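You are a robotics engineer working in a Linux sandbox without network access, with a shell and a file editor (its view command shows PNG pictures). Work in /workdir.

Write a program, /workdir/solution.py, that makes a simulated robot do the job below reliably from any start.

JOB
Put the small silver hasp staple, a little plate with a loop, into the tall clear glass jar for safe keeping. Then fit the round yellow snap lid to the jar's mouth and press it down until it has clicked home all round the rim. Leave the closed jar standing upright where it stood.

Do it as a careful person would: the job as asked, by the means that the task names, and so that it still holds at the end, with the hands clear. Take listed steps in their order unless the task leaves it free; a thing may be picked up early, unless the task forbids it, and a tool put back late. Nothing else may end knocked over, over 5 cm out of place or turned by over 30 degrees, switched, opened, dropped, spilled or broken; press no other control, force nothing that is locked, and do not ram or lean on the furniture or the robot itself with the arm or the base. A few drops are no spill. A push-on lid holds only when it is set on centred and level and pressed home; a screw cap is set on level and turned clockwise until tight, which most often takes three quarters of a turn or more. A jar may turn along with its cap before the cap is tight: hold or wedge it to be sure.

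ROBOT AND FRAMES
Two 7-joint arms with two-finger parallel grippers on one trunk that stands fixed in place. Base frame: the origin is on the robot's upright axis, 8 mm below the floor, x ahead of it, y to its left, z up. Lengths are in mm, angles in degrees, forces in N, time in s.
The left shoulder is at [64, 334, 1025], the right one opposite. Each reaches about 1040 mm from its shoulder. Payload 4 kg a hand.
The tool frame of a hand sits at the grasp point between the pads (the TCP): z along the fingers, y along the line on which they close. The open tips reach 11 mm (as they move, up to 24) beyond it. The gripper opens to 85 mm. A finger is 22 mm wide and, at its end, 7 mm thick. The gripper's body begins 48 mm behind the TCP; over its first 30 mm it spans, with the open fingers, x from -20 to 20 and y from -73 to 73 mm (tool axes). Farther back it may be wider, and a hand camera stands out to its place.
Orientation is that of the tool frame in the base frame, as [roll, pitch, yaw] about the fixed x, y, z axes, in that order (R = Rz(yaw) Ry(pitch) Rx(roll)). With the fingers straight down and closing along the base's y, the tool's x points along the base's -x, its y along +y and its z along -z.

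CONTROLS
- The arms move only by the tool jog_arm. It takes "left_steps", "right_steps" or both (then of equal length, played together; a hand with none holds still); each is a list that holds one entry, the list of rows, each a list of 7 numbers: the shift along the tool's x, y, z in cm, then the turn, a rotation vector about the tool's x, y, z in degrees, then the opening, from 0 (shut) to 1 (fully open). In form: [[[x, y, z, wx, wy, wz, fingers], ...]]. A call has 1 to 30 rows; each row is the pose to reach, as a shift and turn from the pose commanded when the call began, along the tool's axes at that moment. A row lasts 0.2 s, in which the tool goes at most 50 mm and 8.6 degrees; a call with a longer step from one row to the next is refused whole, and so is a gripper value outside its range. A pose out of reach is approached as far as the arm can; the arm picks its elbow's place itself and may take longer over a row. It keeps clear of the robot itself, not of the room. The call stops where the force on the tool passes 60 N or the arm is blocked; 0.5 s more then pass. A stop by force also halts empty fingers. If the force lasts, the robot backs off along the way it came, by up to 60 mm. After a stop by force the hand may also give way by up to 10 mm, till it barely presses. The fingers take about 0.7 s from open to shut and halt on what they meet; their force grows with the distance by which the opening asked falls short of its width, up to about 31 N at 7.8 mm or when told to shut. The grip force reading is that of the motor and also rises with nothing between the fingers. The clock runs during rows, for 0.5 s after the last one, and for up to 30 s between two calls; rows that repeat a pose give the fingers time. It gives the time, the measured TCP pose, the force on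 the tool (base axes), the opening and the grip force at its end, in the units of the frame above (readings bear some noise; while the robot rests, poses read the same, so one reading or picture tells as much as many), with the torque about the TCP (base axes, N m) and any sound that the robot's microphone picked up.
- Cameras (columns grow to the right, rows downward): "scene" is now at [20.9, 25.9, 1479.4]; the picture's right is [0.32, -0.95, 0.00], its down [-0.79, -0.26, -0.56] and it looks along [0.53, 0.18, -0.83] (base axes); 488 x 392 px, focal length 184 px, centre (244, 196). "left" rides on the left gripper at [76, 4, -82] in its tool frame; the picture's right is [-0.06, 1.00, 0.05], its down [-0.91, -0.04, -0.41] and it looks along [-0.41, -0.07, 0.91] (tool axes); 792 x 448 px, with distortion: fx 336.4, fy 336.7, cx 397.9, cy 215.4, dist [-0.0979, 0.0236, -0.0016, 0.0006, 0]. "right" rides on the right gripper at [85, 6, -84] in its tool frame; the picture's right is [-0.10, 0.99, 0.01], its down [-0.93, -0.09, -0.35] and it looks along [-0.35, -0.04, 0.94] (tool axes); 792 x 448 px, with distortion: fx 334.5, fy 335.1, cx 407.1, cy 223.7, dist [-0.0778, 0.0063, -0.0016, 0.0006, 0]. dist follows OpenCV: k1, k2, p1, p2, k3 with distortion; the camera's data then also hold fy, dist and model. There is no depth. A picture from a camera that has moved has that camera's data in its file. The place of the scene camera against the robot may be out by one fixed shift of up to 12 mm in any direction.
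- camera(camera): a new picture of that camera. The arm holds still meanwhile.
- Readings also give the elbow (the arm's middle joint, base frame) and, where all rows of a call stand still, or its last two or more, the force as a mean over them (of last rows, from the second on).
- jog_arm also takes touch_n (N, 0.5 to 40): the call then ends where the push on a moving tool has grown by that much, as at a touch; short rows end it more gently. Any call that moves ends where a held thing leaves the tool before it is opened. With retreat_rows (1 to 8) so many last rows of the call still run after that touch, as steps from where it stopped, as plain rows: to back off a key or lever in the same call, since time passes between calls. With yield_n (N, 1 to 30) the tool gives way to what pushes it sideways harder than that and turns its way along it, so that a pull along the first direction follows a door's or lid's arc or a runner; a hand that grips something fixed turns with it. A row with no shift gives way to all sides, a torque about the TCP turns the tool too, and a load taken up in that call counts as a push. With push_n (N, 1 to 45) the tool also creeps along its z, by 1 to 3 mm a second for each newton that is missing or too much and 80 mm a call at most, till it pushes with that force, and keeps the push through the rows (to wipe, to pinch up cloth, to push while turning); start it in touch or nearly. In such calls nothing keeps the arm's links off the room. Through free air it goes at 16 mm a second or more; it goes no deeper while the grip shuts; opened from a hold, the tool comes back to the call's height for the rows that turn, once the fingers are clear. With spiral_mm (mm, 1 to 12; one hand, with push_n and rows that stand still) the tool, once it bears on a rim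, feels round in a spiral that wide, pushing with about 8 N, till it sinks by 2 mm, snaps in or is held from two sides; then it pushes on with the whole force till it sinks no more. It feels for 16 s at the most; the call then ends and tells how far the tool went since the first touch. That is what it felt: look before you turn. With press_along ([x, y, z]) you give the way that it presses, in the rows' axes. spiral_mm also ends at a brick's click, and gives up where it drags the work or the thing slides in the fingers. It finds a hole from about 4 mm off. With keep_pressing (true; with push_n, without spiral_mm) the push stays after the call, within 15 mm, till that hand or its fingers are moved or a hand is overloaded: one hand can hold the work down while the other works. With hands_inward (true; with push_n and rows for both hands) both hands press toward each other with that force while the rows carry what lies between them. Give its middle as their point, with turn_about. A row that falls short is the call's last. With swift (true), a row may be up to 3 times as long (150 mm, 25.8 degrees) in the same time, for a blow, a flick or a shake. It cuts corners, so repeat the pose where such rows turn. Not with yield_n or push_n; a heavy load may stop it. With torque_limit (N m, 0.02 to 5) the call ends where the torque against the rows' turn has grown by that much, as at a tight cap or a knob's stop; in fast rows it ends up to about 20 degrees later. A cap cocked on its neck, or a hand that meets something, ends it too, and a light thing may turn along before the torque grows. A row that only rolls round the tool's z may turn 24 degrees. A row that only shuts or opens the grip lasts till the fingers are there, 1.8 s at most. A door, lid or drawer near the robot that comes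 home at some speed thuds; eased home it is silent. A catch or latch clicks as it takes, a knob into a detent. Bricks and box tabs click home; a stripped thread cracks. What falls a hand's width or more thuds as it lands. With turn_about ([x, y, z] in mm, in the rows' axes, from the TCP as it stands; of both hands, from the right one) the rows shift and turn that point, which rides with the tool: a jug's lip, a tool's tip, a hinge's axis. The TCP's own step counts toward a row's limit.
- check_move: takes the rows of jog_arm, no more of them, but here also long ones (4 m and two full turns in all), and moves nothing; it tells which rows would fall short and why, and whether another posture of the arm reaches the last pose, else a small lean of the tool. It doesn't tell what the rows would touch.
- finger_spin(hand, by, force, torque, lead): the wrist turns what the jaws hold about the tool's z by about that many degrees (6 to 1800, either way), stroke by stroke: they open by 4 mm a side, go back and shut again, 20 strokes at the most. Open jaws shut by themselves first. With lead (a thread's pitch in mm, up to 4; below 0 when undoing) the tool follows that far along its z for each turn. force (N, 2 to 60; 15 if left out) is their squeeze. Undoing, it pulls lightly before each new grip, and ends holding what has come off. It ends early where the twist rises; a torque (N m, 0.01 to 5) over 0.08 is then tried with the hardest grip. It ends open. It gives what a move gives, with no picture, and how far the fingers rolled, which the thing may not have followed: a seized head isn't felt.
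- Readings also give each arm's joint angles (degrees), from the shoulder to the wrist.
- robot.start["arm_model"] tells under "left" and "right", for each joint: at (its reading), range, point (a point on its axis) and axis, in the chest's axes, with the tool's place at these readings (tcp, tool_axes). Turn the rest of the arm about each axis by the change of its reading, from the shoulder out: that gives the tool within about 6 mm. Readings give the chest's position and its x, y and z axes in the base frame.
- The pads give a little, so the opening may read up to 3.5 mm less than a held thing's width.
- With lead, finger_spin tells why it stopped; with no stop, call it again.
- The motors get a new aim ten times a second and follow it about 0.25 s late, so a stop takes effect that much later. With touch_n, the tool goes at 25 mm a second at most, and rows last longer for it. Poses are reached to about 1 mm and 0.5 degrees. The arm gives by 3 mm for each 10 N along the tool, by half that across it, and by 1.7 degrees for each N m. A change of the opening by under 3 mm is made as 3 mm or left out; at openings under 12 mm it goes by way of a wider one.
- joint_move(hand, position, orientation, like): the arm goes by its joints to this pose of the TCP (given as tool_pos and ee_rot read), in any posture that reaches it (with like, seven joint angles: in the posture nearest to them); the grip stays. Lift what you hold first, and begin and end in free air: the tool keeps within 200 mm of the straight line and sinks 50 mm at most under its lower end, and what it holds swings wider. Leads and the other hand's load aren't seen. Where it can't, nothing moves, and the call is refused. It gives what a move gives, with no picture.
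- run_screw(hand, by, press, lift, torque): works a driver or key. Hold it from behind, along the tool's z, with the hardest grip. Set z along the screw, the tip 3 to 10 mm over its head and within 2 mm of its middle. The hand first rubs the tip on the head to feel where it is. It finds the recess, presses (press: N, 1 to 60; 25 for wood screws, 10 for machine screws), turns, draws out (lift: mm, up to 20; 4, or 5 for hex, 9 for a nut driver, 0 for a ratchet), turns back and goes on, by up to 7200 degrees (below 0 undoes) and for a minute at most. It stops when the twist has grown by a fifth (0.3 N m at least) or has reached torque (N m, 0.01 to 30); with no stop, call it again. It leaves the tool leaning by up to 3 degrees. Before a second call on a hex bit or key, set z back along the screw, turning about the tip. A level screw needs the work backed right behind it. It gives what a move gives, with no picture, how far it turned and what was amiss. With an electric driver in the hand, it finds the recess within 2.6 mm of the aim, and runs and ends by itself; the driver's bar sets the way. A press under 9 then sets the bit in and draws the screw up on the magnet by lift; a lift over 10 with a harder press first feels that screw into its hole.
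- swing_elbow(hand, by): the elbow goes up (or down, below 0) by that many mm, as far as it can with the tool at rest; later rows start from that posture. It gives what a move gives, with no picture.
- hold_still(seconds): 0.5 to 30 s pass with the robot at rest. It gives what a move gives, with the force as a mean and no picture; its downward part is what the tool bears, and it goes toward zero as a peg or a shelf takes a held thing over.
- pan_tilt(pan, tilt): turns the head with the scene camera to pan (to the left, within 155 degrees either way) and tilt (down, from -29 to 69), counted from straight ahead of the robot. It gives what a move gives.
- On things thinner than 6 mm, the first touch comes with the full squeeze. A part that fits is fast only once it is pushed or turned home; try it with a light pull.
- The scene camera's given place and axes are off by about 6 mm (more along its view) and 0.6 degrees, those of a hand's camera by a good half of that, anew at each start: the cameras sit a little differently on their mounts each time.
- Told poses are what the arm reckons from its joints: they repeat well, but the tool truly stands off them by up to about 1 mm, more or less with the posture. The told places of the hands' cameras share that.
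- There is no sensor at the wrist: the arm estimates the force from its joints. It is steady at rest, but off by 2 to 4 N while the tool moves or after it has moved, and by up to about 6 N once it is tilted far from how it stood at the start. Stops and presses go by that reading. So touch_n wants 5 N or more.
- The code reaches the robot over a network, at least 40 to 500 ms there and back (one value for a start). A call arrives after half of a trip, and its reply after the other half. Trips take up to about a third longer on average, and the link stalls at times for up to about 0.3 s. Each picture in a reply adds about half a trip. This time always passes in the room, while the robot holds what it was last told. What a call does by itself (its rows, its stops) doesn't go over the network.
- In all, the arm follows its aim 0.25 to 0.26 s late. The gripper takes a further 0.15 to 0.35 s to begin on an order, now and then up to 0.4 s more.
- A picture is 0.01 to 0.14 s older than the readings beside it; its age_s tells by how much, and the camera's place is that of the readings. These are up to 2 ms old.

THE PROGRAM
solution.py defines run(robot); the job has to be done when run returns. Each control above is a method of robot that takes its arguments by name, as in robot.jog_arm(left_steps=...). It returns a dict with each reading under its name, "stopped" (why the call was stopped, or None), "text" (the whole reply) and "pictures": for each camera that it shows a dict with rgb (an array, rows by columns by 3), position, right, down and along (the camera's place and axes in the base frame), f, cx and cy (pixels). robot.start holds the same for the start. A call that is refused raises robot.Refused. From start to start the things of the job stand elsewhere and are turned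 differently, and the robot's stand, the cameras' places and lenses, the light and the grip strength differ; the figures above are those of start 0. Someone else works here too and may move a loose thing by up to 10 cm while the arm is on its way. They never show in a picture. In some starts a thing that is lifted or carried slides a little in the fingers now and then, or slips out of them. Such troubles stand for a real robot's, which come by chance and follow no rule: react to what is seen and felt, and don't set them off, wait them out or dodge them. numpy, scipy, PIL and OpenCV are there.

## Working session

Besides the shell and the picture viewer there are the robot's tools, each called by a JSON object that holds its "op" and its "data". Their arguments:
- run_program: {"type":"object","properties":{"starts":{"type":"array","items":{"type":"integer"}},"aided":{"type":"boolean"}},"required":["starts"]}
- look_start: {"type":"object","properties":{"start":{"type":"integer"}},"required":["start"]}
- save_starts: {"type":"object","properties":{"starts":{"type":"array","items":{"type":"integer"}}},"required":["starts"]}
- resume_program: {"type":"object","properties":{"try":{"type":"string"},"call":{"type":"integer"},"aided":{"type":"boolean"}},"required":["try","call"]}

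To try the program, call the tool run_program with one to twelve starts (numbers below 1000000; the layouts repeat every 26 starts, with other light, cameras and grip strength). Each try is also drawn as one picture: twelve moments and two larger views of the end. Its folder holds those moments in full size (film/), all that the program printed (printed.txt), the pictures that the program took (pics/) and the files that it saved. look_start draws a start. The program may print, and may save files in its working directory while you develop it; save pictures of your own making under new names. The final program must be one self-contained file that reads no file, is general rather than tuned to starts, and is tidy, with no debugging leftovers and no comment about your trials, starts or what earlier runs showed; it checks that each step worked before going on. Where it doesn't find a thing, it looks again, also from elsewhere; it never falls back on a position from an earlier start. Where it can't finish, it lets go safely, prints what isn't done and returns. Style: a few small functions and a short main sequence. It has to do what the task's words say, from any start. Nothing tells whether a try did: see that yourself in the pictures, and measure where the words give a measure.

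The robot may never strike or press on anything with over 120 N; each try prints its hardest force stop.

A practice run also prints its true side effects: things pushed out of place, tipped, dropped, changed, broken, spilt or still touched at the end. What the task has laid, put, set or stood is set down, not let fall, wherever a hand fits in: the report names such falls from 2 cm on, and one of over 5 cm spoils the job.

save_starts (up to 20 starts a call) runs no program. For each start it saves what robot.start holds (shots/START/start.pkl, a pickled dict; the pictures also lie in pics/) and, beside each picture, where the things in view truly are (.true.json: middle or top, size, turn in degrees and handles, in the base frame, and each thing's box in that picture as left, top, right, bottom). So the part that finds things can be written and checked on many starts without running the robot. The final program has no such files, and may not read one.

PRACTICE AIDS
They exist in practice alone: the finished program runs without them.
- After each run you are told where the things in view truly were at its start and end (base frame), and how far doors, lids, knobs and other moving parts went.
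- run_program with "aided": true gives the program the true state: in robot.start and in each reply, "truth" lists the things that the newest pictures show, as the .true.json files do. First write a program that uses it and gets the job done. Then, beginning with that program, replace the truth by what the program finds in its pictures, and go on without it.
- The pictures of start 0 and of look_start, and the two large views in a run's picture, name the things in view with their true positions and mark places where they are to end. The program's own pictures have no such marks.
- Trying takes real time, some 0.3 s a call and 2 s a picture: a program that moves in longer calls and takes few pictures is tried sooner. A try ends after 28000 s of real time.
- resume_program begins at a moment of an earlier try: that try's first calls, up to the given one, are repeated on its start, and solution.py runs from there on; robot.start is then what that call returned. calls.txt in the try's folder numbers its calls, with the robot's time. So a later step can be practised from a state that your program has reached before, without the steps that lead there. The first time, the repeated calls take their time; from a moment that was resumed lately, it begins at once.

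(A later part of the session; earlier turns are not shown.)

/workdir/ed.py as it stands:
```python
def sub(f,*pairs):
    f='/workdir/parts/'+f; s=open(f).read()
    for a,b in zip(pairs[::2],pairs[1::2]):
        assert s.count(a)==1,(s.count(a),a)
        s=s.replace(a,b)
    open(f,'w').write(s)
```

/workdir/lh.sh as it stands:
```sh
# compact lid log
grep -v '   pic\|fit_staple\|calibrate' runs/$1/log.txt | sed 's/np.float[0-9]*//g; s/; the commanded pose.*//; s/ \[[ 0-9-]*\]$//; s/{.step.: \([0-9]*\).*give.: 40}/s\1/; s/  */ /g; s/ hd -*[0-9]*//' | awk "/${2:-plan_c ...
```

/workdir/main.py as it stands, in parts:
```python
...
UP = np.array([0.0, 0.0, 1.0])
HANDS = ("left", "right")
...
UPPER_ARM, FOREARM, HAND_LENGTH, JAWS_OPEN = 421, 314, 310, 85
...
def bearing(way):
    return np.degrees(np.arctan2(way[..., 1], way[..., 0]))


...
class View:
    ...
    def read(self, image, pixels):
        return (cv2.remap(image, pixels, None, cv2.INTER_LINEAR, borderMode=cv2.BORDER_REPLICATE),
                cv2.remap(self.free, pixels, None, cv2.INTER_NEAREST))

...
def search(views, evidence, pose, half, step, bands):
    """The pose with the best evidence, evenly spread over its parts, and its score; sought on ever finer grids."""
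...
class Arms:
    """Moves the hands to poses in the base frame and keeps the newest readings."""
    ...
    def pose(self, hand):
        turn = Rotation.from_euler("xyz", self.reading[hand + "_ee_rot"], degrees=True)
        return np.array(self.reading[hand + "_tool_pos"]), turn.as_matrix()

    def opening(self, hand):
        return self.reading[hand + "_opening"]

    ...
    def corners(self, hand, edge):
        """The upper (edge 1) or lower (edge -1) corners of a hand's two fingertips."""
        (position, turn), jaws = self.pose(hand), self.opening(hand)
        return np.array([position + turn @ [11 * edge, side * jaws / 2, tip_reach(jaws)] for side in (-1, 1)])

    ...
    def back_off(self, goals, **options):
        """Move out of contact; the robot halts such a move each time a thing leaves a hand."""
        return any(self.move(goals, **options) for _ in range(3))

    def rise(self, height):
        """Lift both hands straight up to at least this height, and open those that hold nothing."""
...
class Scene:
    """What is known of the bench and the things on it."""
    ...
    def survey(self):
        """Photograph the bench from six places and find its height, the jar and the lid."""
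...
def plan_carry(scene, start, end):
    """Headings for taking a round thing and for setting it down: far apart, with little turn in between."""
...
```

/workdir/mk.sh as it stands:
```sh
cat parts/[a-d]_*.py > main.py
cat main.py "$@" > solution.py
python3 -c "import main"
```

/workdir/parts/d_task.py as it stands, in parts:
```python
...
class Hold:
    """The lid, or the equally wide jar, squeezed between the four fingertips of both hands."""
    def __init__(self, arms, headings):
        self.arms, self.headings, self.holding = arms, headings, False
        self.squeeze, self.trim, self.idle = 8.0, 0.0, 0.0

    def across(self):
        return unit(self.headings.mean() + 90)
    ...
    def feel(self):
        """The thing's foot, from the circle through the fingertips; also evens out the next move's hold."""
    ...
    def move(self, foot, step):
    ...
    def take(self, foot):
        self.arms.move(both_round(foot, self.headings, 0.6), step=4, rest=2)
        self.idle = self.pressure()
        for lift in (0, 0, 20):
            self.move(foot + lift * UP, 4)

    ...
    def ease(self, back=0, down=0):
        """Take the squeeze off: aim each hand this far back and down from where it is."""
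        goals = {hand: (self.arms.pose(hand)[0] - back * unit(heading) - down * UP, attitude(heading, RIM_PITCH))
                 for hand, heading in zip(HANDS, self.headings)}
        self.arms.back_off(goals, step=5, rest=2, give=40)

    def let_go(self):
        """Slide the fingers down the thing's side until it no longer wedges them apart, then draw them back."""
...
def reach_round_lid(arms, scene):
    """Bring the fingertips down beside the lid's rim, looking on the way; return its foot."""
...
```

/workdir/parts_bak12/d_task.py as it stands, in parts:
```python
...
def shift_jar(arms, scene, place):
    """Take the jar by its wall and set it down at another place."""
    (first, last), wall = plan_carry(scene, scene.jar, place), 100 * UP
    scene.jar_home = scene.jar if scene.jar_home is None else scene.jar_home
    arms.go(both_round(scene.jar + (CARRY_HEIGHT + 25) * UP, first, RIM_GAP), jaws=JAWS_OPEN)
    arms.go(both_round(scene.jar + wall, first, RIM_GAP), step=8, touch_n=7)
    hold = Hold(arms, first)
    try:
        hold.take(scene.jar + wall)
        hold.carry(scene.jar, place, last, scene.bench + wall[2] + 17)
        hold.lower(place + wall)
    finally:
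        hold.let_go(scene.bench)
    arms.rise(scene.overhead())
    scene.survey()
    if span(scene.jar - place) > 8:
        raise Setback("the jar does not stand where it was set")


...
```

```bash
cd /workdir; sed 's/ \[[ 0-9-]*\]$//' runs/090_start52029/log.txt | head -22 | cut -c1-160; echo ...;  sed 's/ \[[ 0-9-]*\]$//' runs/090_start52029/log.txt | tail -40 | cut -c1-160
```

```text
   felt [ 684.27 -291.95  789.65] R 48.6 squeeze 16.4 pressure -0.1 idle 0.0 trim 0.1
568.9 back_off/ease {'step': 5, 'rest': 2, 'give': 40} True  
      l [ 665.8 -259.1  806.7] err [0.4 0.7 0. ] hd -60 F [-1.6, 1.2, -0.5] op 86.4
      r [ 688.3 -330.1  807.3] err [ 0.3 -0.7  0.1] hd 96 F [0.3, 0.1, -2.9] op 85.2
570.5 back_off/ease {'step': 5, 'rest': 2, 'give': 40} True  
      l [ 665.8 -259.2  806.2] err [ 2.  -3.6 13.5] hd -60 F [1.8, -3.3, 10.1] op 86.4
      r [ 688.5 -330.7  803.1] err [-0.2  3.4  9.8] hd 96 F [-2.6, 3.9, 11.0] op 85.5
572.0 back_off/ease {'step': 5, 'rest': 2, 'give': 40} True  
      l [ 665.6 -258.8  804.5] err [ 1.8 -3.1 22.3] hd -60 F [-2.6, 1.0, 17.9] op 86.1
      r [ 688.5 -330.8  803. ] err [-0.4  3.9 23.9] hd 96 F [-9.7, 4.4, 31.0] op 85.5
573.6 back_off/ease {'step': 5, 'rest': 2, 'give': 40} True  
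      l [ 665.5 -258.2  802.9] err [ 1.9 -2.9 32.4] hd -60 F [-4.0, 3.7, 29.3] op 85.5
      r [ 688.6 -330.8  802.9] err [-0.3  4.  33.9] hd 96 F [-14.8, 4.0, 46.4] op 85.5
575.9 back_off/ease {'step': 5, 'rest': 2, 'give': 40} True  
      l [ 661.  -249.5  803. ] err [0.5 0.  0.1] hd -60 F [1.3, -1.8, -1.1] op 85.2
      r [ 689.3 -341.   803.2] err [-0.3 -0.3  0.3] hd 96 F [-0.9, 1.9, -2.7] op 85.2
578.9 back_off/rise {'step': 20} True  
      l [ 660.2 -249.8 1029.3] err [-0.3 -0.3 -0.4] hd -60 F [0.7, 0.0, -1.5] op 85.2
      r [ 689.8 -340.1 1030.6] err [0.2 0.6 0.9] hd 96 F [-1.4, 0.2, -3.3] op 85.2
594.2 unfold/survey {} True  
      l [ 519.9  309.8 1090.1] err [-0.1 -0.2  0.1] hd -5 F [0.6, 1.1, -2.0] op 85.2
      r [ 520.4 -230.1 1090.2] err [ 0.4 -0.1  0.2] hd 10 F [1.8, 2.1, 0.0] op 85.2
...
   felt [ 681.08 -286.9   789.36] R 48.7 squeeze 11.8 pressure 7.7 idle 0.7 trim -0.1
652.7 move/take {'step': 4, 'rest': 2, 'give': 40} True  
      l [ 664.8 -254.8  806.9] err [-0.6  5.1 -0.2] hd -63 F [-6.9, 13.9, 2.1] op 86.1
      r [ 685.6 -325.8  807.1] err [  4.  -11.4  -0.1] hd 96 F [4.9, -10.7, -3.8] op 86.1
   felt [ 682.22 -288.44  789.57] R 48.6 squeeze 11.8 pressure 12.8 idle 0.7 trim -0.0
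654.9 move/take {'step': 4, 'rest': 2, 'give': 40} True  
      l [ 664.3 -254.4  825.3] err [-1.1  5.5 -1.8] hd -63 F [-6.0, 12.1, -1.6] op 86.1
      r [ 685.3 -325.2  827.1] err [  3.7 -10.8  -0. ] hd 96 F [6.7, -11.4, -5.4] op 86.1
   felt [ 681.86 -287.98  808.74] R 48.6 squeeze 12.7 pressure 12.4 idle 0.7 trim 0.6
656.2 move {'step': 8, 'rest': 2, 'give': 40} True  
      l [ 666.4 -257.   832.7] err [-1.3 10.7 -5.1] hd -63 F [-10.8, 22.2, -2.6] op 86.4
      r [ 686.6 -326.7  837. ] err [  7.4 -20.2   0.5] hd 96 F [11.8, -20.7, -4.6] op 86.4
   felt [ 683.68 -290.05  817.41] R 48.5 squeeze 14.6 pressure 23.1 idle 0.7 trim 2.1
657.6 move {'step': 8, 'rest': 2, 'give': 40} True  
      l [ 666.8 -256.8  843.2] err [-0.9 10.9 -6.1] hd -63 F [-9.1, 21.5, -4.3] op 86.4
      r [ 687.  -326.8  847.6] err [  7.8 -20.3   2.6] hd 96 F [11.4, -20.9, -2.7] op 86.4
   felt [ 684.09 -289.97  827.92] R 48.5 squeeze 14.9 pressure 22.5 idle 0.7 trim 3.7
658.9 move {'step': 8, 'rest': 2, 'give': 40} True  
      l [ 666.2 -257.   853.1] err [-1.5 10.7 -7.7] hd -63 F [-10.1, 21.4, -4.7] op 86.4
      r [ 686.1 -326.8  857. ] err [  6.9 -20.3   3.6] hd 96 F [11.0, -21.0, -2.0] op 86.4
   felt [ 683.35 -290.03  837.56] R 48.5 squeeze 14.8 pressure 22.6 idle 0.7 trim 5.1
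661.3 move {'step': 8, 'rest': 2, 'give': 40} True  
      l [ 665.8 -255.5  806.8] err [-0.5  7.3 -5.4] hd -63 F [-6.3, 14.6, -0.9] op 86.4
      r [ 686.4 -325.1  807.4] err [  5.7 -13.7   5.3] hd 96 F [7.1, -13.9, 2.5] op 86.4
   felt [ 683.32 -288.5   789.7 ] R 48.5 squeeze 14.8 pressure 14.9 idle 0.7 trim 5.3
663.0 back_off/ease {'step': 5, 'rest': 2, 'give': 40} True  
      l [ 665.5 -254.7  806.6] err [-0.3  0.8 -0.2] hd -63 F [-1.0, 2.0, 0.5] op 86.4
      r [ 686.5 -326.1  807.4] err [ 0.1 -1.   0. ] hd 96 F [1.0, -0.9, -2.9] op 85.2
664.8 back_off/ease {'step': 5, 'rest': 2, 'give': 40} True  
      l [ 665.3 -254.6  806.1] err [ 1.6 -3.5 13.5] hd -63 F [3.3, -4.2, 11.5] op 86.4
      r [ 687.2 -326.2  803. ] err [0.3 3.9 9.6] hd 96 F [-3.7, 3.7, 12.4] op 85.5
666.4 back_off/ease {'step': 5, 'rest': 2, 'give': 40} True  
      l [ 664.9 -253.3  802.9] err [ 1.4 -2.3 20.8] hd -63 F [0.3, 0.0, 18.8] op 85.5
      r [ 687.2 -326.3  802.9] err [-0.4  3.9 23.9] hd 96 F [-10.2, 3.0, 32.5] op 85.5
667.9 back_off/ease {'step': 5, 'rest': 2, 'give': 40} True  
      l [ 664.8 -253.2  802.8] err [ 1.7 -3.5 33.9] hd -63 F [-2.6, 3.3, 31.3] op 85.5
      r [ 687.3 -326.3  802.8] err [-0.3  4.  33.9] hd 96 F [-14.3, 2.7, 46.0] op 85.5
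670.3 back_off/ease {'step': 5, 'rest': 2, 'give': 40} True  
      l [ 660.  -244.1  803. ] err [-0.3  0.2  0.2] hd -63 F [0.9, -1.6, -0.7] op 85.2
      r [ 688.2 -335.9  803.1] err [-0.1  0.3  0.3] hd 96 F [-0.6, 1.8, -2.2] op 85.2
```

```bash
cd /workdir; python3 - <<'E'
import glob,re,collections
C=collections.Counter(); free=collections.Counter()
for f in sorted(glob.glob('runs/0[4-9]*/log.txt')):
    L=open(f).read().splitlines()
    for i,l in enumerate(L):
        if 'back_off/ease' in l:
            for k in (1,2):
                m=re.search(r'err \[([^]]*)\].*op ([\d.]+)',L[i+k]) if i+k<len(L) else None
                if m:
                    e=[float(x) for x in m.group(1).split()]
                    C[(m.group(2), 'lag' if e[2]>6 else 'free')]+=1
                    if e[2]>6 and float(m.group(2))<86: print(f,l[:8],e,m.group(2))
        if 'unfold/survey' in l:
            for k in (1,2):
                m=re.search(r'op ([\d.]+)',L[i+k]) if i+k<len(L) else None
                if m: free[m.group(1)]+=1
print(sorted(C.items())); print(sorted(free.items()))
E
```

```text
runs/061_start326/log.txt 320.1 ba [0.2, 1.4, 9.3] 85.1
runs/063_start52009/log.txt 285.5 ba [0.5, 2.2, 11.9] 85.7
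runs/088_start52029/log.txt 390.4 ba [0.0, -0.2, 6.9] 85.2
runs/090_start52029/log.txt 570.5 ba [-0.2, 3.4, 9.8] 85.5
runs/090_start52029/log.txt 572.0 ba [-0.4, 3.9, 23.9] 85.5
runs/090_start52029/log.txt 573.6 ba [1.9, -2.9, 32.4] 85.5
runs/090_start52029/log.txt 573.6 ba [-0.3, 4.0, 33.9] 85.5
runs/090_start52029/log.txt 664.8 ba [0.3, 3.9, 9.6] 85.5
runs/090_start52029/log.txt 666.4 ba [1.4, -2.3, 20.8] 85.5
runs/090_start52029/log.txt 666.4 ba [-0.4, 3.9, 23.9] 85.5
runs/090_start52029/log.txt 667.9 ba [1.7, -3.5, 33.9] 85.5
runs/090_start52029/log.txt 667.9 ba [-0.3, 4.0, 33.9] 85.5
[(('84.6', 'free'), 5), (('84.7', 'free'), 12), (('84.8', 'free'), 13), (('85.0', 'free'), 37), (('85.1', 'free'), 126), (('85.1', 'lag'), 1), (('85.2', 'free'), 114), (('85.2', 'lag'), 1), (('85.3', 'free'), 20), (('85.4', 'free'), 2), (('85.5', 'free'), 10), (('85.5', 'lag'), 9), (('85.6', 'free'), 22), (('85.7', 'free'), 2), (('85.7', 'lag'), 1), (('85.8', 'free'), 7), (('85.9', 'free'), 1), (('86.0', 'free'), 10), (('86.0', 'lag'), 1), (('86.1', 'free'), 8), (('86.1', 'lag'), 3), (('86.2', 'free'), 1), (('86.3', 'free'), 5), (('86.4', 'free'), 31), (('86.4', 'lag'), 2), (('86.5', 'free'), 12), (('86.6', 'free'), 4), (('86.7', 'free'), 2)]
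[('2.0', 3), ('84.6', 33), ('84.7', 57), ('84.8', 66), ('84.9', 10), ('85.0', 219), ('85.1', 797), ('85.2', 646), ('85.3', 213), ('86.1', 9), ('86.4', 11)]
```

```bash
cd /workdir; python3 - <<'E'
import glob,re,collections
C=collections.Counter(); D=collections.Counter()
for f in sorted(glob.glob('runs/0[5-9]*/log.txt')):
    L=open(f).read().splitlines()
    ev=[]
    for i,l in enumerate(L):
        if re.match(r'\d',l) and i+2<len(L):
            ms=[re.search(r'err \[([^]]*)\].*op ([\d.]+)',L[i+k]) for k in (1,2)]
            if all(ms): ev.append((l.split()[1],[float(m.group(2)) for m in ms],[float(m.group(1).split()[2]) for m in ms]))
    free=None
    for i,(w,o,e) in enumerate(ev):
        if w.startswith('take') and i: free=ev[i-1][1]
        if free and w=='back_off/ease':
            last = i+1==len(ev) or ev[i+1][0]!=w; first=ev[i-1][0]!=w
            for a,b,z in zip(o,free,e):
                if last: C[round(a-b,1)]+=1
                elif not first: D[(round(a-b,1),z>6)]+=1
print('after',sorted(C.items())); print('push',sorted(D.items()))
E
```

```text
after [(0.0, 115), (1.2, 1)]
push [((0.0, False), 113), ((0.0, True), 2), ((0.3, False), 2), ((0.3, True), 5), ((0.4, True), 1), ((0.9, True), 1), ((1.2, False), 3), ((1.2, True), 1)]
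```

```bash
cd /workdir; grep -n -B7 -A12 "^285.5" runs/063_start52009/log.txt | sed 's/ \[[ 0-9-]*\]$//' | cut -c1-160; sed -n 58,76p parts/d_task.py
```

```text
212-   felt [776.98 157.46 939.97] R 48.9 squeeze 15.1 pressure 13.9 idle 0.3 trim -1.0
213-   pic 32 left
214-   pic 33 right
215-   search lid_evidence match_lid/spot_lid/sink_lid [776.98 156.52 939.34] 0.71
216-283.8 back_off/ease {'step': 5, 'rest': 2, 'give': 40} True  
217-      l [772.1 196.1 958. ] err [0.3 0.7 0.8] hd -84 F [-0.6, 3.9, -1.0] op 85.3
218-      r [769.5 119.6 957.5] err [ 0.5 -0.7  0.3] hd 78 F [0.7, 0.9, -2.1] op 86.3
219:285.5 back_off/ease {'step': 5, 'rest': 2, 'give': 40} True  
220-      l [771.6 200.1 945.2] err [-0.1  0.   1.2] hd -84 F [-0.9, 1.9, 1.3] op 85.3
221-      r [769.2 117.9 955.4] err [ 0.5  2.2 11.9] hd 78 F [0.6, 2.9, 7.8] op 85.7
222-287.5 back_off/ease {'step': 5, 'rest': 2, 'give': 40} True  
223-      l [771.1 204.5 921.6] err [-0.1  0.4  0.4] hd -84 F [-0.1, 1.6, 1.8] op 85.3
224-      r [768.7 113.8 931. ] err [ 0.3 -0.2 -0.4] hd 78 F [-0.1, 0.0, -1.6] op 85.3
225-289.2 back_off/ease {'step': 5, 'rest': 2, 'give': 40} True  
226-      l [770.4 214.7 922. ] err [0.3 0.3 0.4] hd -84 F [-1.9, 0.9, -0.3] op 85.3
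227-      r [766.6 103.5 930.7] err [-0.  -0.5 -0.3] hd 78 F [0.4, 0.9, -1.2] op 85.3
228-   pic 34 left
229-   pic 35 right
230-   search lid_evidence match_lid/spot_lid/check_lid_seated [776.88 155.94 940.42] 0.79
231-   plan_carry close_jar (array([-84,  78]), array([-84,  78]))
        """Go down in small steps, keeping the thing centred over a foot, only until something bears it."""
        aim, lags = foot.copy(), []
        for height in np.arange(18, -10, -1.5):
            felt = self.move(aim + height * UP, 4)
            aim[:2] += 0.7 * (foot - felt)[:2]
            lags.append([self.arms.pose(hand)[0][2] - self.arms.aim[hand][0][2] for hand in HANDS])
            if max(lags[-1] - np.median(lags, axis=0)) > 3:
                break
        return felt

    def ease(self, back=0, down=0):
        """Take the squeeze off: aim each hand this far back and down from where it is."""
        goals = {hand: (self.arms.pose(hand)[0] - back * unit(heading) - down * UP, attitude(heading, RIM_PITCH))
                 for hand, heading in zip(HANDS, self.headings)}
        self.arms.back_off(goals, step=5, rest=2, give=40)

    def let_go(self):
        """Slide the fingers down the thing's side until it no longer wedges them apart, then draw them back."""
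        self.ease()
```

```bash
cd /workdir; python3 - <<'E'
from ed import sub
sub('d_task.py','''        self.squeeze, self.trim, self.idle = 8.0, 0.0, 0.0
''','''        self.squeeze, self.trim, self.idle = 8.0, 0.0, 0.0
        self.free_opening = {hand: arms.opening(hand) for hand in HANDS}
''',
'''    def ease(self, back=0, down=0):''','''    def ease(self, back=0, down=0, hands=HANDS):''',
'''                 for hand, heading in zip(HANDS, self.headings)}
        self.arms.back_off(goals, step=5''','''                 for hand, heading in zip(HANDS, self.headings) if hand in hands}
        self.arms.back_off(goals, step=5''',
'''        self.ease()
        for down in (14, 24, 34):
            if self.holding:
                self.ease(4, down)
                self.holding = max(map(self.arms.opening, HANDS)) > JAWS_OPEN + 0.45
''','''        wedged = HANDS if self.holding else ()
        self.ease()
        for down in (14, 24, 34):
            if wedged:
                self.ease(4, down, wedged)
                self.ease()
                wedged = [hand for hand in wedged if self.arms.opening(hand) > self.free_opening[hand] + 0.15]
''')
E
sed -n 6,86p parts/d_task.py
cat > e97.py <<'E'


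def run(robot):
    arms = Arms(robot)
    scene = Scene(arms)
    headings = np.array([round(bearing(arms.pose(h)[1][:, 2]) / 3) * 3 for h in HANDS])
    hold = Hold(arms, headings)
    hold.free_opening = dict.fromkeys(HANDS, 85.2)
    foot = hold.feel()
    hold.let_go()
    print("first", headings, foot, [arms.opening(h) for h in HANDS])
    arms.rise(foot[2] + 240)
    scene.survey()
    for k in range(4):
        foot = reach_round_lid(arms, scene)
        hold = Hold(arms, plan_carry(scene, scene.lid, scene.jar)[0])
        hold.take(foot)
        hold.squeeze = (20, 14, 17, 14)[k]
        hold.move(foot + 40 * UP, 8)
        hold.move(foot + (0, -1, 1, -2, 0)[k] * UP, 8)
        hold.let_go()
        print(k, foot, [arms.opening(h) for h in HANDS])
        scene.lid = foot
        if max(map(arms.opening, HANDS)) > 85.4:
            break
E
sh mk.sh parts/z_dev.py e97.py
```

```text
class Hold:
    """The lid, or the equally wide jar, squeezed between the four fingertips of both hands."""

    def __init__(self, arms, headings):
        self.arms, self.headings, self.holding = arms, headings, False
        self.squeeze, self.trim, self.idle = 8.0, 0.0, 0.0
        self.free_opening = {hand: arms.opening(hand) for hand in HANDS}

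    def across(self):
        return unit(self.headings.mean() + 90)

    def pressure(self):
        return (self.arms.force("left") - self.arms.force("right")) @ self.across() / 2

    def feel(self):
        """The thing's foot, from the circle through the fingertips; also evens out the next move's hold."""
        corners = np.vstack([self.arms.corners(hand, 1) for hand in HANDS])
        middle = corners.mean(0)
        flat = (corners - middle)[:, :2]
        middle[:2] += np.linalg.lstsq(np.c_[2 * flat, np.ones(4)], (flat ** 2).sum(1), rcond=None)[0][:2]
        self.holding = abs(span(corners - middle).mean() - LID_RADIUS) < 2.8
        if not self.holding:
            raise Setback("nothing is between the hands")
        lacking = RIM_FORCE - (self.pressure() - self.idle)
        if abs(lacking) > 1.5:
            self.squeeze = np.clip(self.squeeze + 0.6 * lacking, 7, 20)
        self.trim += 0.35 * (corners[2:, 2].mean() - corners[:2, 2].mean())
        return middle - RIM_HEIGHT * UP

    def move(self, foot, step):
        for _ in range(3):
            inward = self.trim * UP - self.squeeze * self.across()
            goals = {hand: rim_pose(foot + SIDE[hand] * inward, heading) for hand, heading in zip(HANDS, self.headings)}
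            arrived = self.arms.move(goals, step=step, rest=2, give=40)
            felt = self.feel()
            if arrived:
                return felt
        raise Setback("the hands are held up")

    def take(self, foot):
        self.arms.move(both_round(foot, self.headings, 0.6), step=4, rest=2)
        self.idle = self.pressure()
        for lift in (0, 0, 20):
            self.move(foot + lift * UP, 4)

    def carry(self, start, end, headings, height):
        """Lift the thing from one foot to a height and bring it over another."""
        way = np.linspace(np.r_[start[:2], height], np.r_[end[:2], height], 3)
        for foot, self.headings in zip(way, np.linspace(self.headings, headings, 3)):
            self.move(foot, 15)

    def lower(self, foot):
        """Go down in small steps, keeping the thing centred over a foot, only until something bears it."""
        aim, lags = foot.copy(), []
        for height in np.arange(18, -10, -1.5):
            felt = self.move(aim + height * UP, 4)
            aim[:2] += 0.7 * (foot - felt)[:2]
            lags.append([self.arms.pose(hand)[0][2] - self.arms.aim[hand][0][2] for hand in HANDS])
            if max(lags[-1] - np.median(lags, axis=0)) > 3:
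                break
        return felt

    def ease(self, back=0, down=0, hands=HANDS):
        """Take the squeeze off: aim each hand this far back and down from where it is."""
        goals = {hand: (self.arms.pose(hand)[0] - back * unit(heading) - down * UP, attitude(heading, RIM_PITCH))
                 for hand, heading in zip(HANDS, self.headings) if hand in hands}
        self.arms.back_off(goals, step=5, rest=2, give=40)

    def let_go(self):
        """Slide the fingers down the thing's side until it no longer wedges them apart, then draw them back."""
        wedged = HANDS if self.holding else ()
        self.ease()
        for down in (14, 24, 34):
            if wedged:
                self.ease(4, down, wedged)
                self.ease()
                wedged = [hand for hand in wedged if self.arms.opening(hand) > self.free_opening[hand] + 0.15]
        self.ease(RIM_GAP)
```

{"op": "resume_program", "data": {"try": "089_start52029", "call": 366, "aided": true}}

```text
start 52029: the program ran to its end; ended at 763 s after 94 calls; force stops 0; side effects: none; picture: runs/091_start52029/film.png
truly, at the start (base frame, mm): hasp staple middle [848.0, 78.0, 798.0], turned -124.0 degrees; glass storage jar middle [704.0, -85.0, 869.0], turned 176.0 degrees
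truly, at the end (base frame, mm): glass storage jar middle [705.0, -82.0, 869.0], turned 174.0 degrees; lid middle [685.0, -294.0, 800.0], turned -95.0 degrees; ball-pein hammer middle [943.0, -555.0, 800.0], turned 32.0 degrees; hole punch middle [1080.0, -246.0, 796.0], turned -9.0 degrees; sheet offcut middle [808.0, -729.0, 793.0], turned -105.0 degrees; rivet snap middle [906.0, -719.0, 802.0], turned 142.0 degrees
truly, parts that move: hinge leaf turns from 0 (shut) to -180 (open) degrees: 0 at the start, 0 to 0 on the way, 0 at the end; hinge leaf turns from 0 (shut) to -180 (open) degrees: 0 at the start, 0 to 0 on the way, 0 at the end; hinge leaf turns from 0 (shut) to -180 (open) degrees: -87.1 at the start, -87.1 to -87.1 on the way, -87.1 at the end; hinge leaf turns from 0 (shut) to -180 (open) degrees: 0 at the start, 0 to 0 on the way, 0 at the end; hinge leaf turns from 0 (shut) to -180 (open) degrees: -19.1 at the start, -19.1 to -19.1 on the way, -19.1 at the end
first [-60  96] [ 684.27 -291.95  789.65] [85.5, 85.2]
0 [ 680.94 -285.    789.14] [85.2, 85.2]
1 [ 678.12 -281.56  789.45] [85.2, 85.2]
2 [ 680.62 -285.62  789.14] [85.2, 85.2]
3 [ 683.12 -290.    789.45] [85.2, 85.2]
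```

{"op": "resume_program", "data": {"try": "089_start52052", "call": 372, "aided": true}}

```text
start 52052: the program ran to its end; ended at 780 s after 98 calls; force stops 0; side effects: none; picture: runs/092_start52052/film.png
truly, at the start (base frame, mm): hasp staple middle [734.0, 145.0, 798.0], turned 78.0 degrees; glass storage jar middle [607.0, 160.0, 870.0], turned 164.0 degrees
truly, at the end (base frame, mm): glass storage jar middle [607.0, 160.0, 870.0], turned 162.0 degrees; lid middle [734.0, -161.0, 800.0], turned -83.0 degrees; rivet middle [1052.0, -300.0, 790.0], turned -77.0 degrees; hole punch middle [1089.0, -21.0, 797.0], turned 5.0 degrees; spare bolt guide middle [1071.0, -369.0, 793.0], turned 12.0 degrees; ball-pein hammer middle [1028.0, -353.0, 800.0], turned 46.0 degrees; spare bolt guide middle [1053.0, -417.0, 793.0], turned -8.0 degrees; rivet middle [1115.0, -365.0, 790.0], turned 4.0 degrees; front bolt guide middle [1125.0, -385.0, 800.0], slid to 29.2 (shut 29.0, open 85.0); rivet snap middle [1031.0, -521.0, 802.0], turned 155.0 degrees; rear bolt guide middle [1115.0, -410.0, 796.0], slid to -72.1 (shut -85.0, open -21.0); spare bolt guide middle [1104.0, -429.0, 825.0], turned -5.0 degrees; front bolt guide middle [1165.0, -312.0, 794.0], slid to 84.0 (shut 29.0, open 85.0)
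truly, parts that move: hinge leaf turns from 0 (shut) to -180 (open) degrees: 0 at the start, 0 to 0 on the way, 0 at the end; hinge leaf turns from 0 (shut) to -180 (open) degrees: 0 at the start, 0 to 0 on the way, 0 at the end; hinge leaf turns from 0 (shut) to -180 (open) degrees: -86.8 at the start, -86.8 to -86.8 on the way, -86.8 at the end; hinge leaf turns from 0 (shut) to -180 (open) degrees: -58.8 at the start, -58.8 to -58.8 on the way, -58.8 at the end; hinge leaf turns from 0 (shut) to -180 (open) degrees: 0 at the start, 0 to 0 on the way, 0 at the end; left drawer slides from 0 (shut) to 330 (open) mm: 0 at the start, 0 to 0 on the way, 0 at the end; hinge leaf turns from 0 (shut) to -180 (open) degrees: -19.9 at the start, -19.9 to -19.9 on the way, -19.9 at the end; hinge leaf turns from 0 (shut) to -180 (open) degrees: -14.5 at the start, -14.5 to -14.5 on the way, -14.5 at the end
first [-93  75] [ 716.06 -155.23  787.55] [85.2, 85.2]
0 [ 715.31 -156.88  787.96] [85.2, 85.2]
1 [ 720.31 -158.12  787.96] [85.2, 85.2]
2 [ 723.44 -158.75  787.96] [85.2, 85.2]
3 [ 728.12 -159.69  787.96] [85.2, 85.2]
```

```bash
cd /workdir; for d in 091_start52029 092_start52052; do echo == $d; sed 's/ \[[ 0-9-]*\]$//' runs/$d/log.txt | awk '/^[0-9]/{f=($2 ~ /ease|rise/)} f' | grep -v "pic\|TRUTH\|search\|plan_\|felt" | sed 's/{.*}//; s/  */ /g; s/ hd -*[0-9]*//' | awk '/^[0-9]/{printf "\n%s",$1;next} {printf " %s",$0}' | cut -c1-200; echo; done
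```

```text
== 091_start52029

568.9  l [ 665.8 -259.2 806.7] err [0.4 0.6 0. ] F [-2.0, 1.2, -0.5] op 86.4  r [ 688.4 -329.9 807.2] err [ 0.4 -0.5 0. ] F [0.1, -0.1, -2.5] op 85.2
570.4  l [ 665.8 -259.3 806.2] err [ 2. -3.6 13.5] F [1.0, -3.5, 10.0] op 86.4  r [ 688.9 -330.7 803.1] err [0.1 3.2 9.9] F [-2.5, 3.4, 11.1] op 85.2
572.0  l [ 665.7 -259.2 806.5] err [-0.1 0.1 0.3] F [-0.1, -0.2, -1.0] op 86.4  r [ 688.7 -330.5 803.2] err [-0.2 0.2 0.1] F [0.3, 0.8, -1.9] op 85.2
574.0  l [ 665.4 -258.6 803.3] err [ 1.7 -2.9 20.8] F [-2.8, 2.3, 18.7] op 85.5
575.9  l [ 665.1 -258.5 803.1] err [-0.3 0.1 -0.2] F [0.8, -0.7, -0.3] op 85.5  r [ 688.9 -330.6 803.4] err [0.2 0.1 0. ] F [0.4, 0.9, -2.5] op 85.2
578.3  l [ 665.1 -258.4 802.8] err [ 2. -3.4 33.7] F [-4.1, 3.9, 32.6] op 86.1
580.6  l [ 664.9 -258.5 803.1] err [-0.2 -0.1 0.3] F [0.6, -0.3, 0.0] op 85.5  r [ 688.1 -330.4 804.2] err [ 0.1 -0.1 -0.1] F [0.8, 0.5, -2.9] op 85.2
582.2  l [ 660.4 -250. 803.3] err [ 0.5 -0.2 0.2] F [2.5, -1.2, -0.7] op 85.5  r [ 688.9 -339.6 804.8] err [-0.2 0.7 0.6] F [0.6, 1.0, -2.3] op 85.2
585.2  l [ 660.2 -250.6 1029.5] err [ 0.3 -0.8 -0.2] F [0.0, 0.6, -1.8] op 85.2  r [ 689.1 -340.6 1030.2] err [-0. -0.3 0.5] F [-1.0, 0.5, -3.7] op 85.2
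663.5  l [ 666.2 -255.2 807.2] err [0.1 0.2 0.3] F [-1.0, 1.8, -0.3] op 86.4  r [ 687. -326.1 809.2] err [ 0.7 -0.8 0.5] F [0.2, -2.3, -2.9] op 85.5
665.1  l [ 665.4 -254.7 805.9] err [ 1. -3.1 12.7] F [0.8, -1.8, 10.6] op 86.4  r [ 686.6 -326.8 803.2] err [-0.8 3.3 8. ] F [-3.9, 1.4, 9.8] op 85.5
666.6  l [ 665.3 -254.5 806.2] err [-0.1 0.2 0.3] F [0.7, -0.4, -0.1] op 86.4  r [ 686.3 -326.5 803.3] err [-0.3 0.3 0.1] F [-1.6, -0.2, -1.5] op 85.2
668.6  l [ 665.3 -253.8 803.2] err [ 1.8 -2.9 21. ] F [-1.1, -0.1, 19.7] op 85.5
670.6  l [ 665.1 -253.8 803.3] err [-0.2 0. 0.1] F [-0.6, 0.1, 0.5] op 85.5  r [ 686.5 -326.9 803.6] err [ 0.1 -0.1 0. ] F [-1.0, -0.7, -2.4] op 85.2
672.9  l [ 665.1 -253.7 803.1] err [ 1.8 -3.5 33.8] F [-6.3, 4.7, 32.7] op 85.5
675.3  l [ 664.8 -253.7 803.3] err [-0.3 0. 0.2] F [-0.9, 0.3, 0.1] op 85.5  r [ 686.4 -326.8 804.2] err [ 0. -0.1 0. ] F [-0.8, -1.1, -2.5] op 85.2
676.9  l [ 660.2 -244.8 803.1] err [-0.1 -0. -0.2] F [1.6, -0.7, -1.4] op 85.2  r [ 686.8 -337. 804.7] err [-0.6 -0.3 0.5] F [-1.0, 0.1, -2.5] op 85.2
699.9  l [ 663.6 -251.9 807.2] err [-0.1 -0.1 0.3] F [-2.0, 2.4, -1.3] op 86.4  r [ 684.5 -322.8 807.9] err [ 0.8 -0.5 0.6] F [0.6, -2.7, -2.3] op 86.1
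701.4  l [ 663.2 -251.1 805.4] err [ 1.4 -2.8 12.2] F [-0.3, -0.7, 9.5] op 85.5  r [ 684.7 -324.4 803. ] err [-0.2 2.4 9.1] F [-3.8, 0.1, 10.8] op 85.5
703.0  l [ 663. -251.3 804.9] err [-0.2 -0.2 -0.5] F [0.2, -0.2, -1.3] op 85.5  r [ 684.6 -324.2 803.1] err [-0.1 0.2 0.1] F [-1.4, -0.2, -2.2] op 85.2
705.0  l [ 663. -250.8 802.7] err [ 1.8 -3.1 21.8] F [-2.0, 1.8, 20.6] op 85.5
706.9  l [ 663. -251. 802.9] err [ 0. -0.2 0.2] F [0.3, -0.5, -0.4] op 85.2  r [ 684.5 -324.3 803.3] err [ 0.1 -0.1 -0.1] F [-1.4, -0.3, -2.6] op 85.2
708.5  l [ 659. -242. 802.9] err [0.5 0.1 0. ] F [0.9, -1.7, -0.9] op 85.2  r [ 685. -334.1 803.6] err [-0.5 0.1 0.3] F [-1.4, 0.5, -2.2] op 85.2
731.4  l [ 665.7 -256. 808. ] err [ 0. -0.3 0.5] F [-1.4, 2.9, -0.9] op 86.1  r [ 688.5 -326.7 809.7] err [ 0.7 -0.5 0.2] F [0.9, -1.2, -3.4] op 86.4
733.0  l [ 665.3 -254.8 803. ] err [ 1.4 -2.4 9. ] F [1.4, -1.7, 8.7] op 85.2  r [ 689.2 -329.4 802.9] err [0.1 1.3 7.2] F [0.1, 0.6, 7.6] op 85.5
734.4  l [ 665.3 -254.8 803.1] err [0. 0. 0.1] F [0.8, -0.6, 0.5] op 85.2  r [ 688.9 -328.9 803.1] err [-0.3 0.5 0.2] F [-0.5, 0.5, -1.7] op 85.2
735.9  l [ 660.9 -246.2 802.9] err [ 0.1 -0.3 -0.2] F [1.1, -0.8, -0.6] op 85.2  r [ 690.2 -339. 803.3] err [-0.3 -0.2 0.2] F [-0.8, -0.3, -2.0] op 85.2
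758.8  l [ 667.5 -260.6 807.2] err [-0.2 0.1 0.1] F [-1.5, 2.4, -0.5] op 86.4  r [ 688.7 -331.9 807.8] err [ 0.2 -0.5 0.4] F [0.7, -0.7, -2.0] op 85.2
760.3  l [ 666.6 -258.6 802.7] err [ 0.9 -1.6 9.5] F [-2.3, 1.4, 10.6] op 85.5  r [ 689. -332.6 803.2] err [-0.1 3.3 9.4] F [-4.2, 2.4, 11.5] op 85.5
761.7  l [ 666.6 -258.6 802.9] err [0. 0. 0.2] F [-0.8, 0.0, -0.1] op 85.2  r [ 689. -332.4 803.4] err [0. 0.2 0.2] F [-1.0, 0.6, -1.3] op 85.2
763.3  l [ 661.9 -250. 803. ] err [-0.2 -0.3 0.1] F [0.0, -1.2, -0.3] op 85.2  r [ 689.3 -342.4 803.4] err [-0.7 -0.1 0. ] F [0.0, 1.5, -2.5] op 85.2

== 092_start52052

578.9  l [ 718.1 -118.2 804.6] err [ 0. -0.1 0.1] F [-3.1, 2.8, -0.4] op 86.0  r [ 706.1 -192. 805.3] err [ 0.1 -0.3 0. ] F [-1.5, -4.7, -0.6] op 85.6
580.4  l [ 718.2 -117.5 802.7] err [-0.1 -3.3 12.1] F [-2.6, 0.5, 11.2] op 85.6  r [ 706.2 -192.7 803.5] err [ 1.1 3.2 12.2] F [-1.2, -2.1, 16.8] op 85.6
582.0  l [ 718.2 -118.2 802.9] err [ 0. -0.7 0.2] F [-2.7, 1.5, -0.4] op 85.6  r [ 706.1 -192.9 803.6] err [-0.1 -0.2 0.1] F [-1.1, -3.5, 0.5] op 85.6
584.0  l [ 718.3 -117.9 802.6] err [-0.1 -3.7 23.7] F [-4.9, 1.0, 23.3] op 85.6  r [ 706.3 -193. 803.4] err [ 1.2 3.8 23.8] F [-6.1, -2.7, 34.1] op 85.6
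585.9  l [ 718.4 -118.6 802.8] err [ 0.1 -0.7 0.2] F [-3.1, 1.9, 0.2] op 85.6  r [ 706.4 -193.3 803.9] err [ 0.1 -0.3 0.5] F [-0.7, -3.3, 0.6] op 85.6
588.3  l [ 718.6 -118.4 802.6] err [-0. -3.8 33.8] F [-8.0, 3.3, 34.2] op 85.6  r [ 706.6 -193.4 803.6] err [ 1.2 3.8 33.7] F [-9.8, -4.0, 47.6] op 85.6
590.7  l [ 718.7 -119.2 802.7] err [ 0.1 -0.8 0.1] F [-3.3, 2.1, 0.1] op 85.6  r [ 706.6 -193.7 803.9] err [ 0. -0.3 0.3] F [-0.3, -3.8, 0.6] op 85.6
592.3  l [ 718.8 -110.4 802.8] err [-0.4 -1.2 0.1] F [-2.8, 0.8, -0.6] op 85.2  r [ 703.7 -202.7 803.7] err [-0.3 0.7 -0.2] F [-0.8, -1.6, -0.2] op 85.2
595.2  l [ 718.7 -110. 1027.9] err [-0.5 -0.8 0.4] F [-1.2, 0.3, -1.0] op 85.2  r [ 702.8 -203.5 1028.3] err [-1.2 -0.1 0.8] F [-0.2, -1.0, -0.1] op 85.2
671.2  l [ 716.3 -121.1 805.5] err [0.2 1. 0. ] F [-3.8, 2.3, -1.6] op 86.0  r [ 716.2 -195.8 805.4] err [ 0.4 -0.9 -0.2] F [-0.5, -2.5, 0.7] op 86.0
673.0  l [ 716. -120.2 802.8] err [ 0.1 -3.1 11.3] F [-2.0, -2.1, 10.3] op 85.2  r [ 716.1 -196.5 803.8] err [ 0.3 3.3 12.4] F [-3.8, -0.2, 16.4] op 85.6
674.6  l [ 715.9 -120.2 802.8] err [-0.1 0. 0. ] F [-2.9, 0.7, -0.7] op 85.6  r [ 715.9 -196.2 803.9] err [-0.2 0.3 0.1] F [-1.3, -2.0, 1.5] op 85.6
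676.5  l [ 715.9 -119.9 802.7] err [ 0.4 -3.7 23.9] F [-4.5, -1.2, 22.8] op 85.6  r [ 716.1 -196.4 803.7] err [ 0.6 3.8 23.8] F [-10.0, -0.9, 33.0] op 85.6
678.5  l [ 715.9 -120.1 802.9] err [ 0. -0.2 0.2] F [-2.5, -0.1, -0.8] op 85.2  r [ 716. -196.3 803.9] err [-0.1 0.1 0.2] F [-1.4, -1.6, 1.6] op 85.6
680.9  r [ 717.2 -196.5 803.3] err [ 1.6 3.8 33.4] F [-12.1, -2.5, 46.0] op 86.4
683.2  l [ 715.6 -119.7 803.7] err [ 0.2 0. -0.1] F [-1.6, 0.2, -1.4] op 85.2  r [ 716.7 -196.6 803.8] err [-0.5 -0.1 0.5] F [-2.1, -1.8, 1.7] op 85.2
684.8  l [ 714.5 -109.7 803.9] err [-0.1 0.1 0.2] F [-1.3, -0.4, -0.8] op 85.2  r [ 715.3 -206.3 803.9] err [-0.4 0.2 0.1] F [-0.6, -1.0, -0.1] op 85.2
708.0  l [ 719.9 -121.6 805.2] err [0.1 1. 0. ] F [-2.4, 2.9, -0.1] op 86.0  r [ 720.2 -196.6 805.8] err [ 0.4 -0.3 0.2] F [-1.1, -3.8, 0.0] op 86.0
709.6  l [ 719.8 -120.9 802.8] err [ 0.3 -3.3 11.6] F [-1.4, -1.2, 11.2] op 85.2  r [ 720.1 -197.4 803.8] err [ 0.3 3.2 12. ] F [-2.9, -1.0, 15.2] op 85.6
711.1  l [ 719.7 -120.9 802.8] err [-0.1 0. 0. ] F [-2.9, 0.8, 0.8] op 85.6  r [ 719.9 -197.1 803.9] err [-0.2 0.3 0.1] F [-0.5, -1.6, -0.5] op 85.6
713.1  l [ 719.7 -120.7 802.7] err [ 0.4 -3.8 23.9] F [-4.3, -1.3, 24.0] op 85.6  r [ 720. -197.3 803.7] err [ 0.5 3.8 23.8] F [-8.8, -1.7, 31.5] op 85.6
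715.1  l [ 719.7 -120.8 802.8] err [ 0. -0.1 0.1] F [-2.7, 0.3, 0.6] op 85.2  r [ 720. -197.2 803.9] err [0. 0.1 0.2] F [-0.9, -1.3, -0.3] op 85.2
716.5  l [ 718.5 -110.9 802.9] err [-0.2 -0. 0.1] F [-1.6, -1.2, -0.3] op 85.2  r [ 718.9 -206.9 803.8] err [-0.1 0.2 -0.1] F [-1.8, -1.3, -0.2] op 85.2
739.7  l [ 724.2 -122.6 805.8] err [0.4 0.8 0. ] F [-2.5, 2.8, -1.0] op 86.0  r [ 724.2 -197.6 807. ] err [ 0.4 -0.7 0.7] F [-1.4, -3.6, 0.7] op 86.0
741.3  l [ 724. -122.1 802.7] err [ 0.2 -3.5 10.9] F [-1.5, -1.1, 9.8] op 85.6  r [ 724.4 -198.3 803.7] err [ 0.6 3.3 10.7] F [-2.3, -2.0, 15.6] op 85.6
742.9  l [ 723.8 -122.2 802.7] err [-0.2 -0.1 0. ] F [-2.9, 1.3, -0.3] op 85.6  r [ 724.2 -198. 803.8] err [-0.2 0.3 0.1] F [-0.9, -2.9, 1.0] op 85.6
744.8  l [ 724. -122.1 802.6] err [ 0.6 -3.9 23.9] F [-5.0, 0.6, 23.6] op 85.6  r [ 725. -198.2 803.4] err [ 1.2 3.8 23.6] F [-7.9, -2.8, 32.4] op 86.0
746.8  l [ 724.1 -122. 802.7] err [0.1 0.1 0.1] F [-2.4, 1.1, 0.0] op 85.2  r [ 724.6 -198.1 803.8] err [-0.4 0.1 0.4] F [-0.9, -2.7, 0.4] op 85.2
748.4  l [ 723.4 -111.8 802.9] err [0.3 0.3 0.2] F [-1.8, -1.0, -1.5] op 85.2  r [ 724.1 -207.8 803.7] err [ 0.5 0.2 -0.1] F [0.0, -1.4, 1.3] op 85.2
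771.6  l [ 729.6 -123.5 805.1] err [0.6 0.7 0.1] F [-3.9, 2.4, -0.1] op 86.0  r [ 729.6 -198.4 806.1] err [ 1.1 -0.9 0.2] F [-0.3, -4.9, 0.2] op 86.0
773.1  l [ 729.4 -122.9 802.7] err [ 0.2 -3.4 11.6] F [-4.2, -0.9, 11.1] op 85.2  r [ 729.4 -199.1 803.7] err [ 0.2 3.3 11.6] F [-2.8, -1.1, 15.9] op 85.6
774.7  l [ 729.3 -123.1 802.8] err [-0.1 -0.2 0.1] F [-3.3, 0.8, 0.5] op 85.6  r [ 729.3 -198.8 803.8] err [-0.1 0.3 0.1] F [-0.5, -2.3, 1.4] op 85.6
776.7  l [ 729.7 -122.8 802.6] err [ 0.8 -3.7 23.8] F [-4.5, -1.3, 23.8] op 85.6  r [ 729.6 -199. 803.6] err [ 0.7 3.8 23.8] F [-8.2, -1.7, 33.1] op 85.6
778.6  l [ 729.6 -123. 802.8] err [-0.1 -0.2 0.2] F [-3.1, 0.6, 1.2] op 85.2  r [ 729.7 -198.9 803.8] err [0.1 0.1 0.2] F [-0.4, -2.2, 1.5] op 85.2
780.0  l [ 728.8 -112.6 802.9] err [0.2 0.5 0.1] F [-1.4, 0.7, 0.3] op 85.2  r [ 728.8 -208.5 803.8] err [0.1 0.3 0. ] F [-0.6, -0.9, 1.4] op 85.2
```

```bash
cd /workdir; python3 - <<'E'
from ed import sub
sub('d_task.py','''    def let_go(self):''','''    def wedges(self, hand, bench):
        """Whether the thing holds this hand's fingers apart; bearing on the bench also spreads them a little."""
        on_bench = self.arms.corners(hand, -1)[:, 2].min() < bench + 10
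        return self.arms.opening(hand) - self.free_opening[hand] > (0.6 if on_bench else 0.15)

    def let_go(self, bench):''',
'''                self.ease()
                wedged = [hand for hand in wedged if self.arms.opening(hand) > self.free_opening[hand] + 0.15]
''','''                wedged = [hand for hand in wedged if self.wedges(hand, bench)]
''')
s=open('parts/d_task.py').read().replace('hold.let_go()','hold.let_go(scene.bench)'); open('parts/d_task.py','w').write(s)
E
sed -i 's/hold.let_go()/hold.let_go(foot[2])/' e97.py; sh mk.sh parts/z_dev.py e97.py; diff parts_bak12/d_task.py parts/d_task.py
```

```text
12a13
>         self.free_opening = {hand: arms.opening(hand) for hand in HANDS}
68c69
<     def ease(self, back=0, down=0):
---
>     def ease(self, back=0, down=0, hands=HANDS):
71c72
<                  for hand, heading in zip(HANDS, self.headings)}
---
>                  for hand, heading in zip(HANDS, self.headings) if hand in hands}
73a75,79
>     def wedges(self, hand, bench):
>         """Whether the thing holds this hand's fingers apart; bearing on the bench also spreads them a little."""
>         on_bench = self.arms.corners(hand, -1)[:, 2].min() < bench + 10
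>         return self.arms.opening(hand) - self.free_opening[hand] > (0.6 if on_bench else 0.15)
> 
75a82
>         wedged = HANDS if self.holding else ()
78,81c85,87
<             if self.holding:
<                 room = min(self.arms.corners(hand, -1)[:, 2].min() for hand in HANDS) - bench
<                 self.ease(4, min(down, room + 3))
<                 self.holding = max(map(self.arms.opening, HANDS)) > JAWS_OPEN + 0.45
---
>             if wedged:
>                 self.ease(4, down, wedged)
>                 wedged = [hand for hand in wedged if self.wedges(hand, bench)]
```

{"op": "resume_program", "data": {"try": "089_start52029", "call": 366, "aided": true}}

```text
start 52029: the program ran to its end; ended at 743 s after 82 calls; force stops 0; side effects: none; picture: runs/093_start52029/film.png
truly, at the start (base frame, mm): hasp staple middle [848.0, 78.0, 798.0], turned -124.0 degrees; glass storage jar middle [704.0, -85.0, 869.0], turned 176.0 degrees
truly, at the end (base frame, mm): glass storage jar middle [705.0, -82.0, 869.0], turned 174.0 degrees; lid middle [683.0, -290.0, 800.0], turned -87.0 degrees; ball-pein hammer middle [943.0, -555.0, 800.0], turned 32.0 degrees; hole punch middle [1080.0, -246.0, 796.0], turned -9.0 degrees; sheet offcut middle [808.0, -729.0, 793.0], turned -105.0 degrees; rivet snap middle [906.0, -719.0, 802.0], turned 142.0 degrees
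truly, parts that move: hinge leaf turns from 0 (shut) to -180 (open) degrees: 0 at the start, 0 to 0 on the way, 0 at the end; hinge leaf turns from 0 (shut) to -180 (open) degrees: 0 at the start, 0 to 0 on the way, 0 at the end; hinge leaf turns from 0 (shut) to -180 (open) degrees: -87.1 at the start, -87.1 to -87.1 on the way, -87.1 at the end; hinge leaf turns from 0 (shut) to -180 (open) degrees: 0 at the start, 0 to 0 on the way, 0 at the end; hinge leaf turns from 0 (shut) to -180 (open) degrees: -19.1 at the start, -19.1 to -19.1 on the way, -19.1 at the end; hinge leaf turns from 0 (shut) to -180 (open) degrees: 0 at the start, 0 to 0 on the way, 0 at the end
first [-60  96] [ 684.27 -291.95  789.65] [85.5, 85.2]
0 [ 680.62 -282.81  789.09] [85.2, 85.2]
1 [ 679.38 -280.62  788.78] [85.2, 85.2]
2 [ 681.25 -283.12  789.09] [85.2, 85.2]
3 [ 682.5  -286.88  789.09] [85.2, 85.2]
```

{"op": "resume_program", "data": {"try": "089_start52052", "call": 372, "aided": true}}

```text
start 52052: the program ran to its end; ended at 737 s after 79 calls; force stops 0; side effects: none; picture: runs/094_start52052/film.png
truly, at the start (base frame, mm): hasp staple middle [734.0, 145.0, 798.0], turned 78.0 degrees; glass storage jar middle [607.0, 160.0, 870.0], turned 164.0 degrees
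truly, at the end (base frame, mm): glass storage jar middle [607.0, 160.0, 870.0], turned 162.0 degrees; lid middle [735.0, -162.0, 800.0], turned -82.0 degrees; rivet middle [1052.0, -300.0, 790.0], turned -77.0 degrees; hole punch middle [1089.0, -21.0, 797.0], turned 5.0 degrees; spare bolt guide middle [1071.0, -369.0, 793.0], turned 12.0 degrees; ball-pein hammer middle [1028.0, -353.0, 800.0], turned 46.0 degrees; spare bolt guide middle [1053.0, -417.0, 793.0], turned -8.0 degrees; rivet middle [1115.0, -365.0, 790.0], turned 4.0 degrees; front bolt guide middle [1125.0, -385.0, 800.0], slid to 29.2 (shut 29.0, open 85.0); rivet snap middle [1031.0, -521.0, 802.0], turned 155.0 degrees; rear bolt guide middle [1115.0, -410.0, 796.0], slid to -72.1 (shut -85.0, open -21.0); spare bolt guide middle [1104.0, -429.0, 825.0], turned -5.0 degrees; front bolt guide middle [1165.0, -312.0, 794.0], slid to 84.0 (shut 29.0, open 85.0)
truly, parts that move: hinge leaf turns from 0 (shut) to -180 (open) degrees: 0 at the start, 0 to 0 on the way, 0 at the end; hinge leaf turns from 0 (shut) to -180 (open) degrees: 0 at the start, 0 to 0 on the way, 0 at the end; hinge leaf turns from 0 (shut) to -180 (open) degrees: -14.5 at the start, -14.5 to -14.5 on the way, -14.5 at the end; hinge leaf turns from 0 (shut) to -180 (open) degrees: -86.8 at the start, -86.8 to -86.8 on the way, -86.8 at the end; hinge leaf turns from 0 (shut) to -180 (open) degrees: 0 at the start, 0 to 0 on the way, 0 at the end; hinge leaf turns from 0 (shut) to -180 (open) degrees: 0 at the start, 0 to 0 on the way, 0 at the end; hinge leaf turns from 0 (shut) to -180 (open) degrees: -19.9 at the start, -19.9 to -19.9 on the way, -19.9 at the end; hinge leaf turns from 0 (shut) to -180 (open) degrees: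 0 at the start, 0 to 0 on the way, 0 at the end
first [-93  75] [ 716.06 -155.23  787.55] [85.2, 85.2]
0 [ 715.62 -155.94  787.17] [85.2, 85.2]
1 [ 720.31 -157.81  787.17] [85.2, 85.2]
2 [ 724.69 -159.06  787.17] [85.2, 85.2]
3 [ 730.   -160.62  787.17] [85.2, 85.2]
```

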